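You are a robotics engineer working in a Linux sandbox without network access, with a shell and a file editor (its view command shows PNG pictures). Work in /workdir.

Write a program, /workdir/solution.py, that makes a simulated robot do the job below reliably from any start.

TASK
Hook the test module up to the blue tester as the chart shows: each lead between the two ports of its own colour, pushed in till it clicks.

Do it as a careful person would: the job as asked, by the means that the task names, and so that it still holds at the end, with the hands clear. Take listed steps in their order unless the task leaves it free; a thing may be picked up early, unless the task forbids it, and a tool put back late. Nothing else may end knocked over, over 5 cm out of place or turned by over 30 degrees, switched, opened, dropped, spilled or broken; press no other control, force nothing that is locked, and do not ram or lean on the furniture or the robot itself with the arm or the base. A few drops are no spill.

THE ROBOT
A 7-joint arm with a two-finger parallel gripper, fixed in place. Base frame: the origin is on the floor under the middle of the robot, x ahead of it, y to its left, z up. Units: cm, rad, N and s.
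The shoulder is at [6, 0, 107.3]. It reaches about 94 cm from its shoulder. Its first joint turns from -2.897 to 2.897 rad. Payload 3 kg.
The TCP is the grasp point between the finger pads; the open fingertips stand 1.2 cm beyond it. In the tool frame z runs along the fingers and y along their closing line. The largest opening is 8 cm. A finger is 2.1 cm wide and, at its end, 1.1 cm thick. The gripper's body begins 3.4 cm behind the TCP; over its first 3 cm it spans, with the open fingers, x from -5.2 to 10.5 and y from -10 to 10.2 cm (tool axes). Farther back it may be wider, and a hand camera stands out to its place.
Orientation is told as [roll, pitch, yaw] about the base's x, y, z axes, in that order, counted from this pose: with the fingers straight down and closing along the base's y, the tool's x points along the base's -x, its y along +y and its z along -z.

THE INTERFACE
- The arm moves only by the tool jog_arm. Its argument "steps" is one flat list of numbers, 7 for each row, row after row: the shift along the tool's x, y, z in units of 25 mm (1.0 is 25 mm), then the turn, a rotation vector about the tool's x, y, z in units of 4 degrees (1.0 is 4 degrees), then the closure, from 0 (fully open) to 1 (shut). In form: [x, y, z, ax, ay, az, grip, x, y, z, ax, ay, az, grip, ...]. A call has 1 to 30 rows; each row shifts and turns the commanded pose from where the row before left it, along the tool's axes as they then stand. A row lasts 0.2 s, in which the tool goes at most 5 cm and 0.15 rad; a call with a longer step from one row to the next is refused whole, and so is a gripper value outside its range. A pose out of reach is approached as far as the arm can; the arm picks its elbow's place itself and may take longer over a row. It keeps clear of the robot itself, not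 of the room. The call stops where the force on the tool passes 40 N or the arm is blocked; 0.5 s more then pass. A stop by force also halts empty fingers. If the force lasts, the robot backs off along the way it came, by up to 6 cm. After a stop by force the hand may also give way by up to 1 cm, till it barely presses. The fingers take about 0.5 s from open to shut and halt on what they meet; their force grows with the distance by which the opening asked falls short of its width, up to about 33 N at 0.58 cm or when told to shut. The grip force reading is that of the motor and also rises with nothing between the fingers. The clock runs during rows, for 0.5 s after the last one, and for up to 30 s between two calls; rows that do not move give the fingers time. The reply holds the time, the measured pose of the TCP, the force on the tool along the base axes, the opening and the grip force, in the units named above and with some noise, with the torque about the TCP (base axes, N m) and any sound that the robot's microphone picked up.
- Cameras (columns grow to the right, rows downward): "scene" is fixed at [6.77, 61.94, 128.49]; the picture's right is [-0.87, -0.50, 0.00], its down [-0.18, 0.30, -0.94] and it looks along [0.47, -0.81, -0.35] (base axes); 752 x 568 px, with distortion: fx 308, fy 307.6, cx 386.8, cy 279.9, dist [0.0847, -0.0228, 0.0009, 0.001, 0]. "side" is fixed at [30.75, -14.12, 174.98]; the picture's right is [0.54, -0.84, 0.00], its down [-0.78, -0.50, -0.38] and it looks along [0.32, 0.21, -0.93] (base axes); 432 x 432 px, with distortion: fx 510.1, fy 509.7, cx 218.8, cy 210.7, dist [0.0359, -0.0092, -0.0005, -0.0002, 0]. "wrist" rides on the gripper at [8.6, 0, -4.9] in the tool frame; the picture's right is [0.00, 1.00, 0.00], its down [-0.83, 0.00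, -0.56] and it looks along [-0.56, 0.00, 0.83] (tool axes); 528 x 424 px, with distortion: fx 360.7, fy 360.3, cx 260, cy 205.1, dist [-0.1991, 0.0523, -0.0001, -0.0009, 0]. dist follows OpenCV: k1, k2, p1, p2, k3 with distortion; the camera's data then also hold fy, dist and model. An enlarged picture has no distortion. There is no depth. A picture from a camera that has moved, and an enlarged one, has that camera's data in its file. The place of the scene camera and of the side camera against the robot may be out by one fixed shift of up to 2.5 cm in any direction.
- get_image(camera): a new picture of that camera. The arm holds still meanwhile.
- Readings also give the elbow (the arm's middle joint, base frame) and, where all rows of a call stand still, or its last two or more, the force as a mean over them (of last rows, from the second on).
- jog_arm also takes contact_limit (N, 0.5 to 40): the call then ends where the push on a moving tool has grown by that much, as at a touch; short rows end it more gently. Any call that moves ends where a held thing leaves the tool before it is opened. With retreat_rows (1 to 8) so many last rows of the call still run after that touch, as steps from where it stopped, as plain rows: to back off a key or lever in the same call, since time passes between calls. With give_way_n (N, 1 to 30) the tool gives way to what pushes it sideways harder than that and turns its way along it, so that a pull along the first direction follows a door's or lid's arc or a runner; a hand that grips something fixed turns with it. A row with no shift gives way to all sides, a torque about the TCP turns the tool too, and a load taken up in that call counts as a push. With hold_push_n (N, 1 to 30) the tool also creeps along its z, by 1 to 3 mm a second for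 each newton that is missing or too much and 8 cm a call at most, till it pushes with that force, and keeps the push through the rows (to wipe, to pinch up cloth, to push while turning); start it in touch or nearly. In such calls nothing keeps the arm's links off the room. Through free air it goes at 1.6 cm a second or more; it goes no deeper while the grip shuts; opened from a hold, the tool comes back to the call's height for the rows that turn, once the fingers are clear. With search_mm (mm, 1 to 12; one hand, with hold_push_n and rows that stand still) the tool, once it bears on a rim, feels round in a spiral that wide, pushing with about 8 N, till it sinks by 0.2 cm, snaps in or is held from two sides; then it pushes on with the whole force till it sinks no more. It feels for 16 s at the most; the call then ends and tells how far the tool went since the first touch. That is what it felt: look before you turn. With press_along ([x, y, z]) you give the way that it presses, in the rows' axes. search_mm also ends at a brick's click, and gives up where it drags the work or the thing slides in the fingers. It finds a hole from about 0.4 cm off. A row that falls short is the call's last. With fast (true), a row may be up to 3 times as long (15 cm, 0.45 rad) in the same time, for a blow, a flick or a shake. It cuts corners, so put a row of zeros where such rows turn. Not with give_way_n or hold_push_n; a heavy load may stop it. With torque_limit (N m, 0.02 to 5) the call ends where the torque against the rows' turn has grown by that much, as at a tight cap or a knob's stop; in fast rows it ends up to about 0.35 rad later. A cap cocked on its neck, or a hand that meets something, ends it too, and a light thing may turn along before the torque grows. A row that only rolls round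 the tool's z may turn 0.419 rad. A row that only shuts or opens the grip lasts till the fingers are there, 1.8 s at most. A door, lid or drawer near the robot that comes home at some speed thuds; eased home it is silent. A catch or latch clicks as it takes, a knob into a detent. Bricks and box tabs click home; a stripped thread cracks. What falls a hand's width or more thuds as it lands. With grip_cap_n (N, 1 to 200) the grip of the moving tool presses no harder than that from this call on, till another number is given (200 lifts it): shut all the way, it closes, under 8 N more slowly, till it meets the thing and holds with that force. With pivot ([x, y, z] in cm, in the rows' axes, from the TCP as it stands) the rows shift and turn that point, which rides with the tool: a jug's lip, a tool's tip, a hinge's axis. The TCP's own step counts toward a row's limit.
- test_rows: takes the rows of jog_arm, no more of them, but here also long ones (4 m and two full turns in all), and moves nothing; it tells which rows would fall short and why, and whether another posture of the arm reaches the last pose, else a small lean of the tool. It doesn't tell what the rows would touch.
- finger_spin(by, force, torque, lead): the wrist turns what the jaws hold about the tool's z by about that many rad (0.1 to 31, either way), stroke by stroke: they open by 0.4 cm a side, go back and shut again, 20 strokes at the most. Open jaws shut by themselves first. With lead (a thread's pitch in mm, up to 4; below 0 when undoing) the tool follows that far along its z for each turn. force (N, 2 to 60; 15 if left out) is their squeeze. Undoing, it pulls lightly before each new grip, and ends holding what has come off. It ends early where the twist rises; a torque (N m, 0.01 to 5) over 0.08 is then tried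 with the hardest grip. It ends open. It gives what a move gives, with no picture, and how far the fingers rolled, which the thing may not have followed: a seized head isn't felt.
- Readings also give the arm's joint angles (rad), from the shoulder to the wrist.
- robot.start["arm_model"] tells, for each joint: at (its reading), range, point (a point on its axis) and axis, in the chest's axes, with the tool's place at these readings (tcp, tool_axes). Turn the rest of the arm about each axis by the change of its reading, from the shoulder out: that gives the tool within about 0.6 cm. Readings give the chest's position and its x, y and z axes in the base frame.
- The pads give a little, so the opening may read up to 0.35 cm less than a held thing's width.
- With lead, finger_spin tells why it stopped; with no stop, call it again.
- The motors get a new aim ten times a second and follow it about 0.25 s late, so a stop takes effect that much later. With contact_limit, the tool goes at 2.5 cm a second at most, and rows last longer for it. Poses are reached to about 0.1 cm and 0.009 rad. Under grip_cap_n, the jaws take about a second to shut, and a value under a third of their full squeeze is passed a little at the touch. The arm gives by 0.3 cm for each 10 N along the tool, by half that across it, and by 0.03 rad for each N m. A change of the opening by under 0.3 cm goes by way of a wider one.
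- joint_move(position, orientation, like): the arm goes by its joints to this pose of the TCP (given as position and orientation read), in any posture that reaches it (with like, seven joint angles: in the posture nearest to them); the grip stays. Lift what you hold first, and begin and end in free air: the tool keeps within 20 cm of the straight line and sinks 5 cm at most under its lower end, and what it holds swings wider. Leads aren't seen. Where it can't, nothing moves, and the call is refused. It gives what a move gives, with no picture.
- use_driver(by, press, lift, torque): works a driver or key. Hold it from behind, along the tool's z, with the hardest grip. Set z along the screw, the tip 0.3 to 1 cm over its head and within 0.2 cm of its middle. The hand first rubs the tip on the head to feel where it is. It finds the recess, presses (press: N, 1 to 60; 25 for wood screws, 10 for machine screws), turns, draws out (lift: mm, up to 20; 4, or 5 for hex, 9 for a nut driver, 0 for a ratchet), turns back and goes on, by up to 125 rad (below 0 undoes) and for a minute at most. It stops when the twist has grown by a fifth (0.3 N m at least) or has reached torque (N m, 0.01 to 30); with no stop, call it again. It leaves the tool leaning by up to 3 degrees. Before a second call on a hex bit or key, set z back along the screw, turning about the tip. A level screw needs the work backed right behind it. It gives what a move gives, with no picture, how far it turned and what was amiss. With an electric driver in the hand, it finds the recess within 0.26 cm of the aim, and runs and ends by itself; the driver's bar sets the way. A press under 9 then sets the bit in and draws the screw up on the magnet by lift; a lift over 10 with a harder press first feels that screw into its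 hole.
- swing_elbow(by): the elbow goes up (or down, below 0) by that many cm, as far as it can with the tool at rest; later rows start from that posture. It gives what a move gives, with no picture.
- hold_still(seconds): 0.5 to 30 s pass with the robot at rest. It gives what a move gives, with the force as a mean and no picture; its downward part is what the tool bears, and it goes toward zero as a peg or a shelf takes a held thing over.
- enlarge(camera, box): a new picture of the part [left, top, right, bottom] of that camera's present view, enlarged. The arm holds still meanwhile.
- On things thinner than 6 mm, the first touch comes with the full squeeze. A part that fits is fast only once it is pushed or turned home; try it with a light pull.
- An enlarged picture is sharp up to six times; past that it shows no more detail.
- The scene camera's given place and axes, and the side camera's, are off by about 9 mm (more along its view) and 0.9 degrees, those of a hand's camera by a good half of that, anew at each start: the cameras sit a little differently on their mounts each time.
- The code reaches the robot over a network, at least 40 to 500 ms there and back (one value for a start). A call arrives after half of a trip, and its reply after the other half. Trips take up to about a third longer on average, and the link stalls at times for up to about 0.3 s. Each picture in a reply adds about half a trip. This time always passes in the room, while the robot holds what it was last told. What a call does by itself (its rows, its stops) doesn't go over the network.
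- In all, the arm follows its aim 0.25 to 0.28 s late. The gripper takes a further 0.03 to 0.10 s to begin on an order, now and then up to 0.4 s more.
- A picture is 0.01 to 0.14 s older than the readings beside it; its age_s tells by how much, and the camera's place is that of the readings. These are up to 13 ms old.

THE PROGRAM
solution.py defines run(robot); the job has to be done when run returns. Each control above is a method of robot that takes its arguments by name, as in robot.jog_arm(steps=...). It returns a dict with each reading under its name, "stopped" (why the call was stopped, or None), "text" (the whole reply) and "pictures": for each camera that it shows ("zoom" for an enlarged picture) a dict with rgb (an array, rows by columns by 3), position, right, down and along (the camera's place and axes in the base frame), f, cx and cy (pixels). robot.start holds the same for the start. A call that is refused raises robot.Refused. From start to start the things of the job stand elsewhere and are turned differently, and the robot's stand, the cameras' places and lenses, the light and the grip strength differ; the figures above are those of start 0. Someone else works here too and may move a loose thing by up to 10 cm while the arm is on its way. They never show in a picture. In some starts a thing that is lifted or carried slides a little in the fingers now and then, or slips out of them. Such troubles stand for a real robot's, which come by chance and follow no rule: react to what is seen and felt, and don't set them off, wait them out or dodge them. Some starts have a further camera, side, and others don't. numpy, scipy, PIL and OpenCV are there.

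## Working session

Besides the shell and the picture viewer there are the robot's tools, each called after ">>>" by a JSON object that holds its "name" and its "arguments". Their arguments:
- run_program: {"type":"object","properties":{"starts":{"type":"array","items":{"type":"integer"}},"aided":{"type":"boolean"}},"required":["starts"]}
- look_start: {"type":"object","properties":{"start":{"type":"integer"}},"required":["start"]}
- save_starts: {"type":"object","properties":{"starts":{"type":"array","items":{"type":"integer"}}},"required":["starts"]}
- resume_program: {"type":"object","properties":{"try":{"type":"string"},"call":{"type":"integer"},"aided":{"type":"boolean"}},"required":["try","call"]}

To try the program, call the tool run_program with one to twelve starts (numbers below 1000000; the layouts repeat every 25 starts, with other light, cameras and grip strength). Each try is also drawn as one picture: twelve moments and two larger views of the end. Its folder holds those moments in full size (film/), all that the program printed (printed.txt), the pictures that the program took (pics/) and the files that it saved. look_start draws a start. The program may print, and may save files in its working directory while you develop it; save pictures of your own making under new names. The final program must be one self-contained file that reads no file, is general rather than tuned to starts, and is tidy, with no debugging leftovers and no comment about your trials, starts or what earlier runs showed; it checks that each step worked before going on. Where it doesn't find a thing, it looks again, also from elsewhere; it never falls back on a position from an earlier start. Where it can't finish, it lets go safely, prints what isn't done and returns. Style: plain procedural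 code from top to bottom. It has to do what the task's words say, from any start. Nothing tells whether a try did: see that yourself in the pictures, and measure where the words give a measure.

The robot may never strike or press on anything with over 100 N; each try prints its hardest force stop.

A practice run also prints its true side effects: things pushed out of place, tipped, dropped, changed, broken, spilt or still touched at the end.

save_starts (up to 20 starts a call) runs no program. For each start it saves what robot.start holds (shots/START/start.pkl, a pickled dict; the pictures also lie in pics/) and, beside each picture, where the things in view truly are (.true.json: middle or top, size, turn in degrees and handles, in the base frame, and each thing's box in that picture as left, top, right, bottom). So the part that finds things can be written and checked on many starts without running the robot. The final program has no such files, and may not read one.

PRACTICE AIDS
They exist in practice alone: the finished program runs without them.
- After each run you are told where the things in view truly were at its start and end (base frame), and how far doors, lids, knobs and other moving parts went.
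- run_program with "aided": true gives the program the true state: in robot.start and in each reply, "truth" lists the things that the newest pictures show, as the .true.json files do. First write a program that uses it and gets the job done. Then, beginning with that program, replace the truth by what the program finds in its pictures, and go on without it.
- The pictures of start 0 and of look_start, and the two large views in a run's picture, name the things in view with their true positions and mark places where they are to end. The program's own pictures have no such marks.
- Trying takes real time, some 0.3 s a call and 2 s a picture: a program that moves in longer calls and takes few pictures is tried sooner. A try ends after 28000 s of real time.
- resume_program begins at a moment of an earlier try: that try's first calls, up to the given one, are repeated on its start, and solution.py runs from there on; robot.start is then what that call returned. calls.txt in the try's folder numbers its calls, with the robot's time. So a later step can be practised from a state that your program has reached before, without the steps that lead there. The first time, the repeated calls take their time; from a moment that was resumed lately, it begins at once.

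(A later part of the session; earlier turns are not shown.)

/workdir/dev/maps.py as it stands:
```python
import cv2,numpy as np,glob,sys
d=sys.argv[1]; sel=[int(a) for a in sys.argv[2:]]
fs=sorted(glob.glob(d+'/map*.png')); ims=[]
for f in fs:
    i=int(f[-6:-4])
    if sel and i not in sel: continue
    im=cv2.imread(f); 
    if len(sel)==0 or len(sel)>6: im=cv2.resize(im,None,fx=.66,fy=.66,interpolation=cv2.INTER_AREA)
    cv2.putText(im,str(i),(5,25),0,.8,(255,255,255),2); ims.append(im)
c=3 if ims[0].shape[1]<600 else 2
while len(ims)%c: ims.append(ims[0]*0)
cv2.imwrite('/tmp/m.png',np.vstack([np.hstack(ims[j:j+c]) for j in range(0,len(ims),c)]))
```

```bash
cd /workdir && grep -H -E "STOP|SHORT" runs/012_*/log.txt | cut -c1-330; echo; for s in 113 116; do echo == $s; grep -v "^   opt" runs/012_start$s/log.txt | grep -v "look q" | cut -c1-170; done
```

```text
runs/012_start102/log.txt:  push1 short 1.05 True snaps 0  STOP stopped in row 4: it sank and bears again, or is held from two sides; the commanded pose is now the measured one [72.04 18.52 79.97] [ 0.826  0.836 -0.536  1.826  0.682  0.358 -0.08 ]
runs/012_start104/log.txt:  SHORT [-3.  -0.9 -0. ] 0.08 [ 2.709 -0.822 -0.564  2.492 -0.466  1.271  0.41 ]
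runs/012_start106/log.txt:  push1 short 1.59 True snaps 0  STOP stopped in row 4: it sank and bears again, or is held from two sides; the commanded pose is now the measured one [53.63 56.38 79.58] [ 0.681  0.862  0.157  1.724 -0.436  0.077  0.319]
runs/012_start106/log.txt:  push1 short 0.85 False snaps 0  STOP stopped in row 4: it sank and bears again, or is held from two sides; the commanded pose is now the measured one [43.34 61.87 79.55] [ 1.382  0.864 -0.358  1.696  0.532  0.333 -0.161]
runs/012_start109/log.txt:  push1 short 0.83 False snaps 0  STOP stopped in row 4: it sank and bears again, or is held from two sides; the commanded pose is now the measured one [40.32 59.01 79.91] [ 2.002  1.145 -0.918  1.84   0.855  0.325 -0.058]
runs/012_start109/log.txt:  SHORT [-0.   0.1 11.4] 0.01 [-2.138 -0.586  2.871  2.15  -0.878 -0.171  0.932]
runs/012_start109/log.txt:  SHORT [-0.   0.2 10.8] 0.0 [-2.143 -0.569  2.875  2.161 -0.881 -0.166  0.93 ]
runs/012_start109/log.txt:  TRAVEL STOP the force on the tool passed its limit at 40 N (the readings are from after the stop); the commanded pose is now the measured one [50.58 45.59 88.94] [ 46.3  26.4 108.2]
runs/012_start110/log.txt:  SHORT [-0.1  0.3 10.7] 0.02 [-2.072 -0.644  2.862  1.998 -1.21  -0.209  1.695]
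runs/012_start110/log.txt:  SHORT [-0.   0.1  9.9] 0.01 [-2.08  -0.621  2.871  2.014 -1.203 -0.202  1.679]
runs/012_start110/log.txt:  push1 short 1.14 True snaps 0  push2 short 1.14 True snaps 0  STOP stopped in row 4: it sank and bears again, or is held from two sides; the commanded pose is now the measured one [45.38 50.45 79.81] [ 1.283  0.702 -0.452  2.082 -0.679 -0.087  1.155]
runs/012_start113/log.txt:  push1 short 0.81 False snaps 0  STOP stopped in row 4: it sank and bears again, or is held from two sides; the commanded pose is now the measured one [49.8  40.18 80.12] [-2.299 -0.648  2.826  2.096 -1.323 -0.297  1.166]
runs/012_start113/log.txt:  SHORT [0.1 0.2 2.1] 0.02 [-1.47  -0.67   2.094  1.97  -1.815 -0.564  2.073]
runs/012_start115/log.txt:  SHORT [-3.  -1.1 -0.1] 0.08 [ 2.859 -0.867 -0.682  2.576 -0.583  1.213  0.489]
runs/012_start115/log.txt:  push1 short 0.95 True snaps 0  STOP stopped in row 4: it sank and bears again, or is held from two sides; the commanded pose is now the measured one [55.52 41.18 80.01] [ 0.682  0.667 -0.096  2.072 -0.707 -0.11   0.682]
runs/012_start116/log.txt:  push1 short 2.17 True snaps 0  STOP stopped in row 4: it sank and bears again, or is held from two sides; the commanded pose is now the measured one [64.54 -7.06 79.97] [ 0.119  0.635 -0.421  2.157 -1.162 -0.262  1.204]
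runs/012_start117/log.txt:  push1 short 1.17 True snaps 0  STOP stopped in row 4: it sank and bears again, or is held from two sides; the commanded pose is now the measured one [66.24 10.29 80.26] [ 0.717  0.653 -0.464  2.105  0.74   0.239 -0.278]
runs/012_start117/log.txt:  push1 short 0.98 True snaps 0  STOP stopped in row 4: the force on the tool passed its limit at 40 N (the readings are from after the stop); the commanded pose is now the measured one [ 63.56 -23.06  80.19] [-0.887  0.703  0.332  2.047 -1.286 -0.035  0.761]
runs/012_start119/log.txt:  push1 short 0.90 False snaps 0  STOP stopped in row 4: it sank and bears again, or is held from two sides; the commanded pose is now the measured one [58.68 47.27 80.  ] [ 0.819  0.778 -0.099  1.89  -0.082 -0.038  0.262]

== 113
DBG calib [14, 14] 0.117 [(array([23.49, 62.84, 78.81]), np.float64(50.38)), (array([51.49, 41.98, 78.83]), np.float64(49.17))]
0 plug_in blue module t 52.0 8 / 8
  touch [-0.05  0.07  0.48] [-1.2, -0.5, 1.2] 16 10.0 4.2
1 shift blue module t 83.2 8 / 8
  grip 1.62 [-0.   -0.08 -0.02] F[-0.2, 0.2, -0.3] c0.5 body turn 0 tilt 4.0 op 3.5 cov False
  carry h9.0 True None 1.62 F[0.1, 0.2, -0.5]
2 plug_in blue module t 130.6 8 / 8
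  grip 1.57 [-0.05  0.01 -0.03] F[-0.4, 0.0, 0.0] c0.0 body turn 0 tilt 20.0 op 3.5 cov False
  carry h9.0 True None 1.58 F[0.3, 0.6, 0.5]
  push1 short 0.68 False snaps 0  push2 short -0.38 False snaps 1
3 shift yellow module t 190.8 7 / 7
  grip 1.58 [-0.04  0.06 -0.02] F[-0.5, -0.3, 0.4] c2.0 body turn 210 tilt 4.0 op 5.0 cov False
  carry h9.0 True None 1.59 F[-0.1, -0.4, -0.2]
4 shift black tester t 239.8 7 / 7
  grip 1.95 [ 0.04 -0.04  0.02] F[-0.1, -0.4, -0.4] c0.1 body turn 0 tilt 4.0 op 3.8 cov False
  carry h9.0 True None 1.95 F[0.1, -0.2, 0.4]
5 rake red module t 288.4 7 / 7
  rake down [0.21 0.04 0.17] True 5 [-5. -6.  0.]
  rake end [-0.13 -0.1   0.15] False [1.2, 1.9, 1.6]
6 plug_in yellow module t 323.1 7 / 7
  grip 1.57 [-0.06  0.07  0.01] F[-0.5, 0.0, -0.3] c0.0 body turn 0 tilt 20.0 op 3.5 cov False
  carry h9.0 True None 1.56 F[0.4, 0.1, -0.5]
  push1 short 0.46 False snaps 0  push2 short -0.25 False snaps 1
7 plug_in black module t 375.9 6 / 6
  grip 1.92 [-0.1   0.01  0.03] F[-0.6, 0.1, -0.4] c0.0 body turn 0 tilt 20.0 op 3.8 cov False
  carry h9.0 True None 1.92 F[-1.0, -0.1, -0.1]
  push1 short 0.61 False snaps 0  push2 short -0.22 False snaps 1
8 plug_in red module t 426.3 5 / 5
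  grip 1.94 [-0.01 -0.03 -0.04] F[0.3, 0.3, 0.7] c1.1 body turn 8 tilt 20.0 op 4.1 cov False
  carry h9.0 True None 1.95 F[0.7, -0.4, -1.9]
  push1 short 0.75 False snaps 0  push2 short -0.44 False snaps 1
9 haul blue tester t 477.9 4 / 4
  grip 0.36 [-0.1  -0.03  0.  ] F[-0.6, -1.1, 3.4] c3.7 lead turn 0 tilt 3.0 op 2.7 cov False
  haul stopped [11.  -4.2  5.2] 0.36
10 haul black tester t 512.6 4 / 4
  grip 0.52 [-0.1   0.02 -0.03] F[0.2, 0.6, 0.2] c0.5 lead turn 0 tilt 3.0 op 2.7 cov False
11 haul yellow tester t 551.4 4 / 4
  grip 0.35 [-0.01  0.01  0.03] F[-0.3, -0.4, -0.5] c2.8 lead turn 0 tilt 3.0 op 2.7 cov False
  haul stopped [0.  0.1 0.6] 0.35
12 shift blue tester t 592.9 4 / 4
  grip 1.57 [ 0.05 -0.02  0.16] F[1.3, 0.0, 0.0] c1.6 body turn 30 tilt 28.0 op 5.0 cov False
  carry h9.0 True None 1.57 F[-0.2, 0.3, -0.1]
13 plug_in blue tester t 635.0 4 / 4
  grip 1.54 [-0.06  0.04  0.13] F[-1.0, -0.6, 0.3] c0.0 body turn 0 tilt 30.0 op 3.5 cov False
  carry h9.0 True None 1.54 F[-1.1, 0.6, -1.3]
  push1 short 0.81 False snaps 0  STOP stopped in row 4: it sank and bears again, or is held from two sides; the commanded pose is now the measured one [49.8  40.18 80.12
  search [ 0.1  0.1 -0. ] snaps 1 op 1.54
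14 shift black tester t 692.2 3 / 3
  touch [ 0.02 -0.07  0.46] [-0.7, 0.5, 3.3] 0 4.0 3.8
15 rake yellow tester t 720.5 3 / 3
  rake down [-0.03 -0.15 -0.03] False 14 [-2. -8. -0.]
  rake end [ 0.1  -0.2  -0.13] False [-0.4, 1.2, 5.3]
16 plug_in red tester t 752.3 3 / 3
  grip 1.93 [-0.03  0.01  0.05] F[-0.5, 0.0, -0.3] c0.1 body turn 0 tilt 30.0 op 3.8 cov False
  carry h9.0 True None 1.93 F[0.5, -0.2, -0.7]
  push1 short 0.66 False snaps 0  push2 short -0.14 False snaps 1
  SHORT [0.1 0.2 2.1] 0.02 [-1.47  -0.67   2.094  1.97  -1.815 -0.564  2.073]
17 rake yellow tester t 808.1 2 / 2
  rake down [-0.13  0.19  0.04] False 14 [-1. -4. -0.]
  rake end [-0.17  0.09 -0.  ] False [0.5, 1.8, 0.0]
18 plug_in black tester t 835.8 2 / 2
  touch [ 0.09 -0.05  0.29] [0.2, -1.2, 3.0] -8 30.0 4.1
19 rake yellow tester t 864.6 2 / 2
  rake down [-0.09 -0.04  3.56] True 23 [-4. -4. -0.]
20 plug_in black tester t 891.3 2 / 2
  grip 1.94 [ 0.06  0.03 -0.11] F[0.2, 0.3, 4.2] c5.4 body turn 8 tilt 30.0 op 4.1 cov False
  carry h9.0 True None 1.94 F[-0.1, 0.8, -0.8]
  push1 short 0.81 False snaps 0  push2 short -0.14 True snaps 1
21 haul yellow tester t 938.5 1 / 1
  grip 0.35 [-0.14  0.05 -0.01] F[0.2, 0.1, 3.2] c3.9 lead turn 0 tilt 18.0 op 1.8 cov False
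22 haul yellow tester t 977.8 1 / 1
  touch [0.06 0.01 0.79] [-0.7, -0.1, 1.7] -20 3.0 3.5
23 rake yellow tester t 1000.1 1 / 1
  rake down [-0.11 -0.18  0.12] False 23 [-4. -4. -0.]
  rake end [-0.26 -0.14  0.15] False [0.8, 0.0, 0.0]
Not done (too many attempts). Not plugged in: yellow in the tester.
== 116
DBG calib [16, 14] 0.127 [(array([ 67.32, -12.94,  78.77]), np.float64(-8.49)), (array([71.58, 18.62, 78.79]), np.float64(9.14))]
0 rake blue module t 50.1 8 / 8
  rake down [-0.1  -0.05 -0.  ] False 23 [-9. -1. -0.]
  rake end [-0.08  0.05  0.11] False [1.6, -0.5, -0.2]
1 haul yellow module t 82.9 8 / 8
  grip 0.29 [-0.06 -0.15  0.02] F[1.6, -2.2, 3.1] c0.9 lead turn 0 tilt 3.0 op 2.7 cov False
2 plug_in blue module t 120.0 8 / 8
  grip 1.53 [-0.01  0.04  0.12] F[-0.4, -0.8, 2.5] c0.7 body turn 0 tilt 30.0 op 3.5 cov False
  seating lean -33 room 0.89
  carry h9.0 True None 1.53 F[-0.1, 0.8, -0.8]
  push1 short 0.78 False snaps 0  push2 short -0.02 True snaps 1
3 plug_in black module t 179.8 7 / 7
  grip 1.93 [0.05 0.   0.14] F[-2.5, -0.4, 4.0] c0.5 body turn 0 tilt 20.0 op 3.8 cov False
  carry h9.0 True None 1.93 F[-0.1, -0.3, 0.2]
  push1 short 0.73 False snaps 0  push2 short -0.08 True snaps 1
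4 plug_in yellow module t 232.6 6 / 6
  grip 1.56 [-0.   -0.02  0.07] F[-0.7, 0.7, 0.2] c1.2 body turn -8 tilt 30.0 op 3.8 cov False
  carry h9.0 True None 1.56 F[-0.4, 0.2, 0.9]
  push1 short 0.60 False snaps 0  push2 short -0.29 False snaps 1
5 plug_in red module t 281.7 5 / 5
  grip 1.9 [ 0.01 -0.06  0.08] F[-0.6, 0.1, 0.6] c0.0 body turn 0 tilt 20.0 op 3.8 cov False
  carry h9.0 True None 1.9 F[-0.4, 0.7, -1.0]
  push1 short 0.72 False snaps 0  push2 short -0.15 True snaps 1
6 plug_in red tester t 334.6 4 / 4
  grip 1.89 [ 0.06 -0.04  0.16] F[-0.4, 0.9, 0.5] c0.9 body turn 0 tilt 30.0 op 3.8 cov False
  carry h9.0 True None 1.9 F[-0.6, 0.0, -1.0]
  push1 short 0.70 False snaps 0  push2 short -0.09 True snaps 1
7 rake black tester t 389.0 3 / 3
  rake down [ 0.19 -0.05  0.15] False 5 [-8.  1.  0.]
  rake end [ 0.19 -0.06  0.15] False [1.8, -0.9, 2.0]
8 plug_in black tester t 420.9 3 / 3
  grip 2.07 [0.04 0.01 0.06] F[-0.2, 1.7, 1.2] c2.0 body turn -16 tilt 30.0 op 4.5 cov False
  carry h9.0 True None 2.01 F[-2.0, 0.6, -1.3]
  push1 short 2.17 True snaps 0  STOP stopped in row 4: it sank and bears again, or is held from two sides; the commanded pose is now the measured one [64.54 -7.06 79.97]
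  search [-1.18 -0.2   0.13] snaps 0 op 1.93
  failed at [ 0.1  -0.03 -0.09] None 1.89
  carry h9.0 True None 1.89 F[0.5, -0.1, 0.7]
9 haul blue tester t 495.1 3 / 3
  grip 0.3 [-0.03 -0.13  0.02] F[-1.8, 1.5, 3.1] c1.1 lead turn 20 tilt 18.0 op 3.5 cov False
10 plug_in blue tester t 530.4 3 / 3
  grip 1.53 [ 0.05  0.06 -0.  ] F[0.4, -0.4, -0.6] c0.4 body turn 0 tilt 30.0 op 3.5 cov False
  carry h9.0 True None 1.53 F[-0.3, 0.0, -0.4]
  push1 short 0.67 False snaps 0  push2 short -0.01 True snaps 1
11 shift yellow tester t 582.1 2 / 2
  grip 1.53 [ 0.03 -0.02 -0.01] F[0.7, 0.0, 0.3] c1.1 body turn -15 tilt 4.0 op 4.1 cov False
  carry h9.0 True None 1.53 F[-0.3, -0.6, -0.9]
12 shift black tester t 626.5 2 / 2
  grip 0.72 [-0.01  0.01  0.03] F[-0.2, 0.3, 1.9] c1.9 boot turn 0 tilt 4.0 op 2.8 cov False
  carry h9.0 True None 0.72 F[-0.3, 1.0, -0.9]
13 rake yellow tester t 669.0 2 / 2
  rake down [0.16 0.01 0.06] False 5 [-4. -2.  0.]
  rake end [ 0.14 -0.15 -0.06] False [-0.5, 0.1, 1.7]
14 haul black tester t 696.5 2 / 2
  grip 0.47 [ 0.   -0.01  0.03] F[0.7, 0.1, 3.7] c0.8 lead turn -20 tilt 3.0 op 3.5 cov False
15 shift yellow tester t 732.4 2 / 2
  grip 1.52 [-0.04 -0.01  0.  ] F[0.1, 0.3, 0.6] c0.6 body turn -15 tilt 4.0 op 4.1 cov False
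  carry h9.0 True None 1.52 F[0.3, -0.7, -0.2]
16 plug_in yellow tester t 774.9 2 / 2
  grip 1.59 [-0.03 -0.12  0.05] F[1.2, 0.5, 1.4] c1.2 body turn -8 tilt 30.0 op 2.9 cov False
  carry h9.0 True None 1.59 F[0.8, -0.1, 0.3]
  push1 short 0.71 False snaps 0  push2 short -0.26 True snaps 1
17 rake black tester t 824.0 1 / 1
  rake down [0.01 0.09 0.3 ] True 5 [-5.  1.  0.]
  rake end [ 4.35 -0.63  0.29] True [-0.8, 1.4, 7.1]
18 haul black tester t 869.8 1 / 1
  grip 0.51 [-0.08 -0.01  0.04] F[0.3, 0.5, 0.2] c5.1 lead turn 180 tilt 18.0 op 1.8 cov False
19 plug_in black tester t 908.0 1 / 1
  grip 0.27 [-0.08  0.2   0.73] F[0.9, -0.5, 15.4] c12.7 body turn 0 tilt 30.0 op 3.8 cov False
20 rake black tester t 942.2 1 / 1
  rake down [0.1  0.09 0.04] False 5 [-5.  1.  0.]
  rake end [-0.04  0.07  0.09] False [-0.2, -0.8, 0.2]
21 haul black tester t 971.2 1 / 1
  grip 0.54 [-0.09  0.07  0.02] F[-0.1, -0.4, -0.4] c4.2 lead turn -20 tilt 18.0 op 3.5 cov False
  haul stopped [ -0.2 -12.8   4.4] 0.54
22 haul black tester t 1004.3 1 / 1
  grip 0.51 [ 0.05 -0.03  0.1 ] F[-0.9, 0.2, -0.3] c2.9 lead turn 20 tilt 3.0 op 3.5 cov False
  haul stopped [  1.2 -12.5   3.4] 0.51
23 shift black tester t 1037.1 1 / 1
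  grip 1.13 [0.03 0.08 0.06] F[0.9, -1.2, 0.4] c14.5 boot turn 195 tilt 18.0 op 3.4 cov False
  carry h9.0 False stopped in row 4: the force on the tool changed by as much a 0.64 F[4.5, -2.7, -0.3]
  carry h9.0 False stopped in row 1: the force on the tool changed by as much a 0.64 F[4.8, -0.6, -2.2]
Not done (too many attempts). Not plugged in: black in the tester.
```

```bash
cd /workdir && ls runs/012_start109 | head -80 | tr '\n' ' '; echo; head -5 runs/012_start109/calls.txt | cut -c1-250; grep -H -i -E "40 N|limit" runs/012_*/calls.txt | cut -c1-250 | head -20; cat runs/012_start109/printed.txt | head; python dev/maps.py runs/012_start113
```

```text
calls.txt film film.png log.txt map00.png map01.png map02.png map03.png map04.png map05.png map06.png map07.png map08.png map09.png notes.pkl pics printed.txt solution.py state00.pkl.gz state01.pkl.gz state02.pkl.gz state03.pkl.gz state04.pkl.gz state05.pkl.gz state06.pkl.gz state07.pkl.gz state08.pkl.gz state09.pkl.gz 
1 1.6 s joint_move
2 2.9 s hold_still
3 3.0 s get_image
4 5.3 s joint_move
5 6.6 s hold_still
All done 565.5 10
```

View /tmp/m.png

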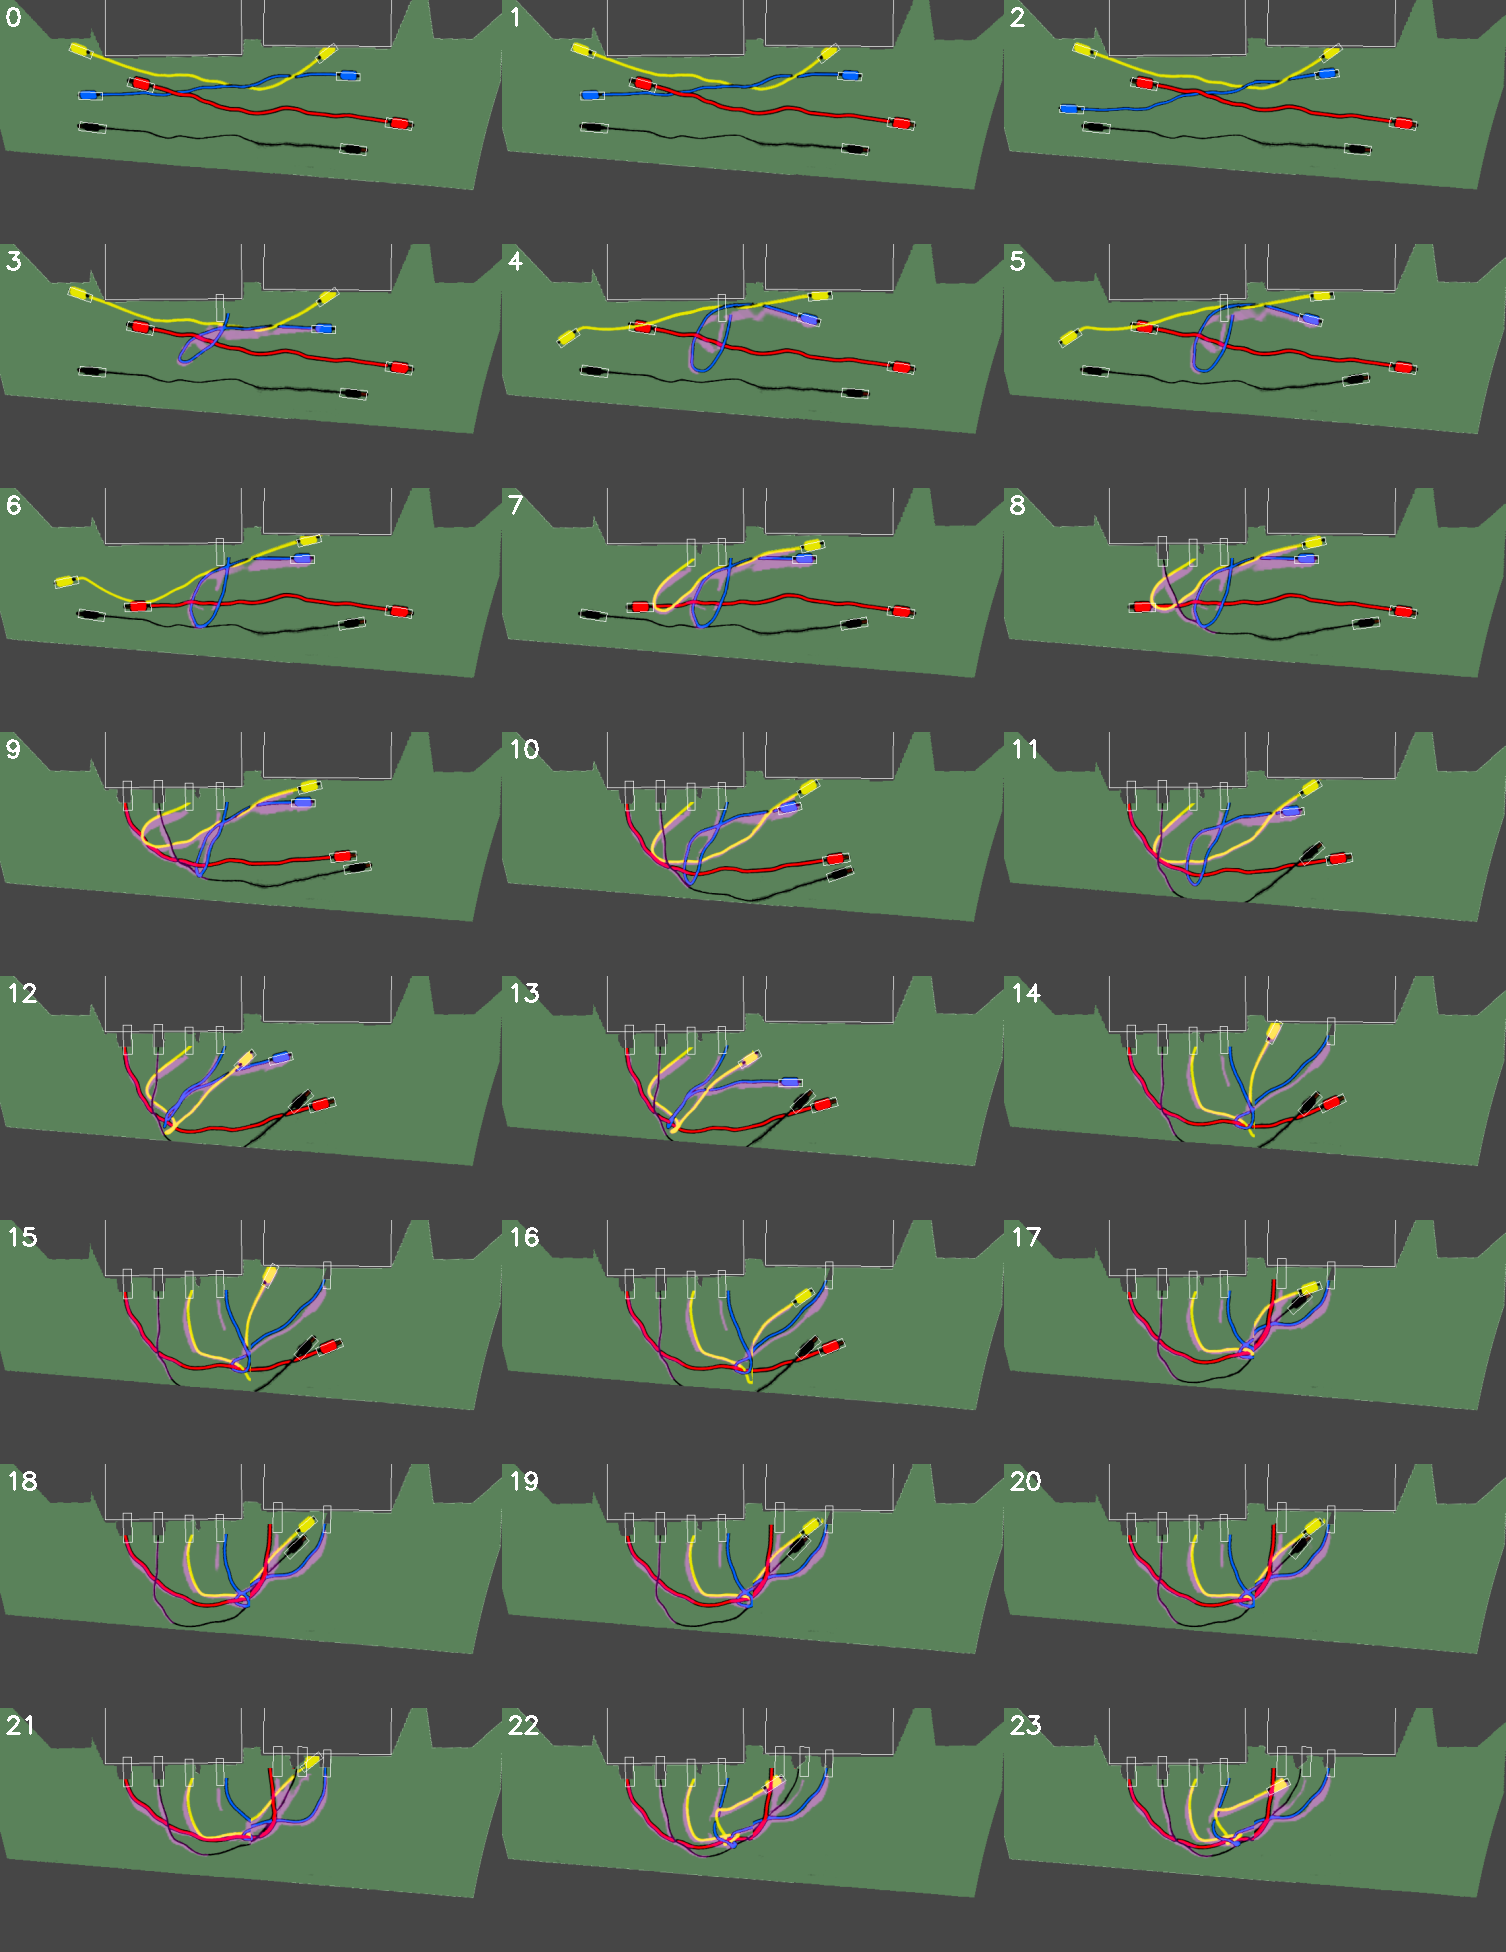

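```bash
cd /workdir && python dev/maps.py runs/012_start116
```

```text
(no output)
```

View /tmp/m.png

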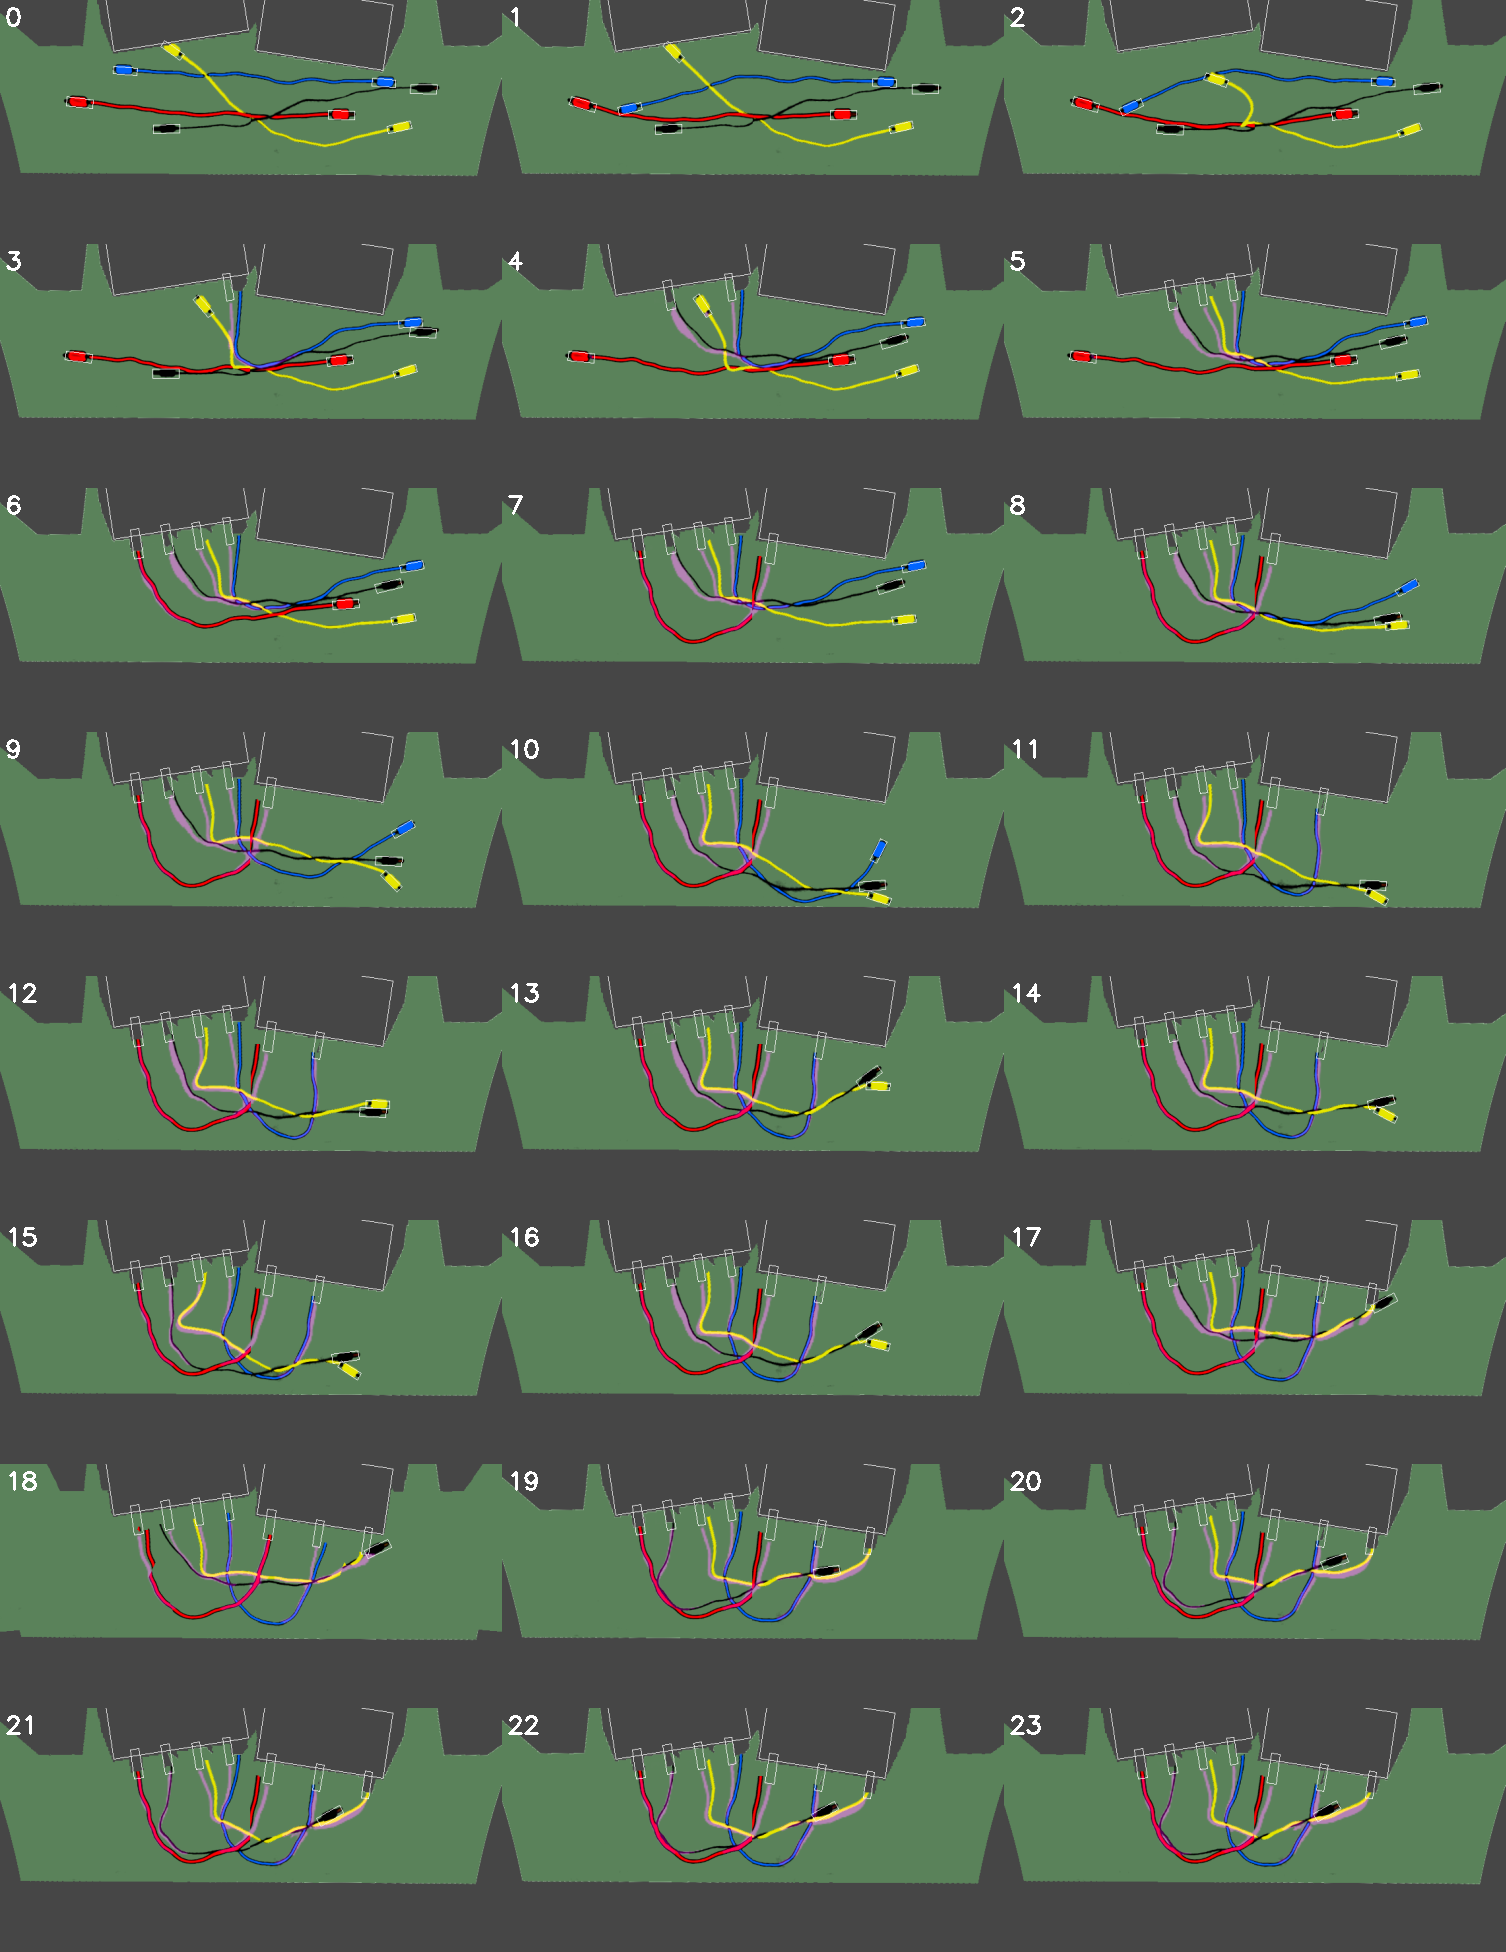

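```bash
cd /workdir && python dev/maps.py runs/012_start119; for s in 119; do echo == $s; grep -v "^   opt" runs/012_start$s/log.txt | grep -v -E "look q|carry h9.0 True" | cut -c1-150; done
```

```text
== 119
DBG calib [14, 15] 0.138 [(array([38.32, 73.23, 78.84]), np.float64(39.58)), (array([61.01, 48.87, 78.84]), np.float64(33.69))]
0 rake blue module t 52.5 8 / 8
  rake down [0.05 0.04 0.03] False 5 [-4. -4.  0.]
  rake end [ 0.03 -0.03 -0.07] False [-0.2, -0.1, 0.0]
1 plug_in blue module t 83.3 8 / 8
  grip 1.55 [-0.01 -0.02  0.04] F[0.7, -0.8, 0.6] c0.0 body turn 0 tilt 20.0 op 3.5 cov False
  push1 short 0.70 False snaps 0  push2 short 0.00 True snaps 1
2 plug_in yellow module t 135.8 7 / 7
  grip 1.53 [-0.13  0.01  0.04] F[-0.3, 0.1, 0.1] c0.3 body turn 0 tilt 20.0 op 2.6 cov False
  push1 short 0.68 False snaps 0  push2 short -0.03 True snaps 1
3 plug_in black module t 186.5 6 / 6
  grip 1.88 [-0.01  0.02  0.09] F[-0.1, 1.5, 0.2] c0.0 body turn 0 tilt 20.0 op 3.8 cov False
  push1 short 0.72 False snaps 0  push2 short -0.06 True snaps 1
4 plug_in red tester t 239.5 5 / 5
  grip 1.91 [0.02 0.02 0.03] F[-0.5, 0.1, -0.6] c0.0 body turn 0 tilt 30.0 op 3.8 cov False
  seating lean 6 room 0.80
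  push1 short 0.66 False snaps 0  push2 short -0.09 True snaps 1
5 plug_in black tester t 302.1 4 / 4
  grip 1.9 [-0.03 -0.04 -0.07] F[0.7, 0.2, 0.0] c0.7 body turn 0 tilt 30.0 op 3.8 cov False
  push1 short 0.67 False snaps 0  push2 short -0.09 True snaps 1
6 shift red module t 355.5 3 / 3
  grip 1.88 [-0.03 -0.06  0.03] F[0.4, -0.4, -0.5] c0.1 body turn 0 tilt 4.0 op 3.8 cov False
7 shift blue tester t 395.9 3 / 3
  early touch [ 0.14 -0.16  4.07] [0.7, -1.0, 1.1]
8 haul blue tester t 420.1 3 / 3
  grip 0.31 [-0.05  0.03 -0.05] F[0.2, -1.1, 1.0] c1.5 lead turn 0 tilt 3.0 op 2.7 cov False
9 plug_in yellow tester t 457.8 3 / 3
  grip 1.56 [-0.02  0.03  0.05] F[-0.1, 0.0, 0.5] c0.0 body turn 0 tilt 30.0 op 3.5 cov False
  push1 short 0.70 False snaps 0  push2 short -0.01 True snaps 1
10 plug_in blue tester t 508.6 2 / 2
  grip 1.51 [-0.07 -0.    0.01] F[-0.2, -1.3, 0.2] c2.3 body turn 16 tilt 30.0 op 4.2 cov False
  push1 short 0.90 False snaps 0  STOP stopped in row 4: it sank and bears again, or is held from two sides; the commanded pose is now the measured on
  search [-0.29 -0.04 -0.01] snaps 1 op 1.51
11 shift red module t 558.9 1 / 1
  grip 1.89 [-0.01  0.02 -0.04] F[0.6, 0.4, -0.7] c0.1 body turn 0 tilt 4.0 op 3.8 cov False
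12 haul red module t 598.7 1 / 1
  grip 0.48 [-0.05  0.09 -0.03] F[-0.8, 0.7, 3.1] c0.3 lead turn 0 tilt 3.0 op 2.7 cov False
13 shift red module t 634.2 1 / 1
  grip 1.89 [ 0.13 -0.02  0.03] F[0.8, -0.2, 0.3] c0.1 body turn 0 tilt 4.0 op 3.8 cov False
14 haul red module t 675.1 1 / 1
  grip 0.47 [-0.09 -0.06 -0.02] F[-0.8, -0.1, -0.3] c0.3 lead turn 0 tilt 3.0 op 2.7 cov False
15 shift red module t 711.7 1 / 1
  grip 1.94 [-0.03 -0.05 -0.01] F[-0.4, -0.3, -0.2] c0.1 body turn 0 tilt 4.0 op 3.8 cov False
16 haul red module t 753.4 1 / 1
  grip 0.46 [-0.05  0.02 -0.05] F[-0.1, 0.9, 0.3] c0.3 lead turn 0 tilt 3.0 op 2.7 cov False
17 shift red module t 787.3 1 / 1
  grip 1.93 [ 0.08 -0.12 -0.07] F[0.0, -0.7, 0.1] c0.1 body turn 0 tilt 4.0 op 3.8 cov False
18 rake red module t 828.5 1 / 1
  rake down [0.23 0.08 0.01] False 5 [-4.  2.  0.]
  rake end [0.06 0.08 0.13] False [-0.1, 0.3, -0.8]
19 haul red module t 857.2 1 / 1
  grip 0.46 [ 0.06 -0.    0.03] F[0.2, 0.4, -0.2] c0.5 lead turn 0 tilt 3.0 op 2.7 cov False
20 rake red module t 893.2 1 / 1
  rake down [-0.05 -0.    0.12] False 5 [-4.  2.  0.]
  rake end [0.04 0.09 0.01] False [0.5, 0.3, 0.0]
21 shift red module t 920.4 1 / 1
  grip 1.91 [0.07 0.06 0.01] F[0.0, 0.7, 0.1] c0.1 body turn 0 tilt 4.0 op 3.8 cov False
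22 haul red module t 961.4 1 / 1
  grip 0.49 [-0.01  0.09 -0.03] F[-0.3, 0.4, -0.2] c0.3 lead turn 0 tilt 3.0 op 2.7 cov False
23 shift red module t 995.1 1 / 1
  grip 1.9 [ 0.03 -0.06  0.05] F[0.4, -0.1, -0.3] c0.1 body turn 0 tilt 4.0 op 3.8 cov False
Not done (too many attempts). Not plugged in: red in the module.
```

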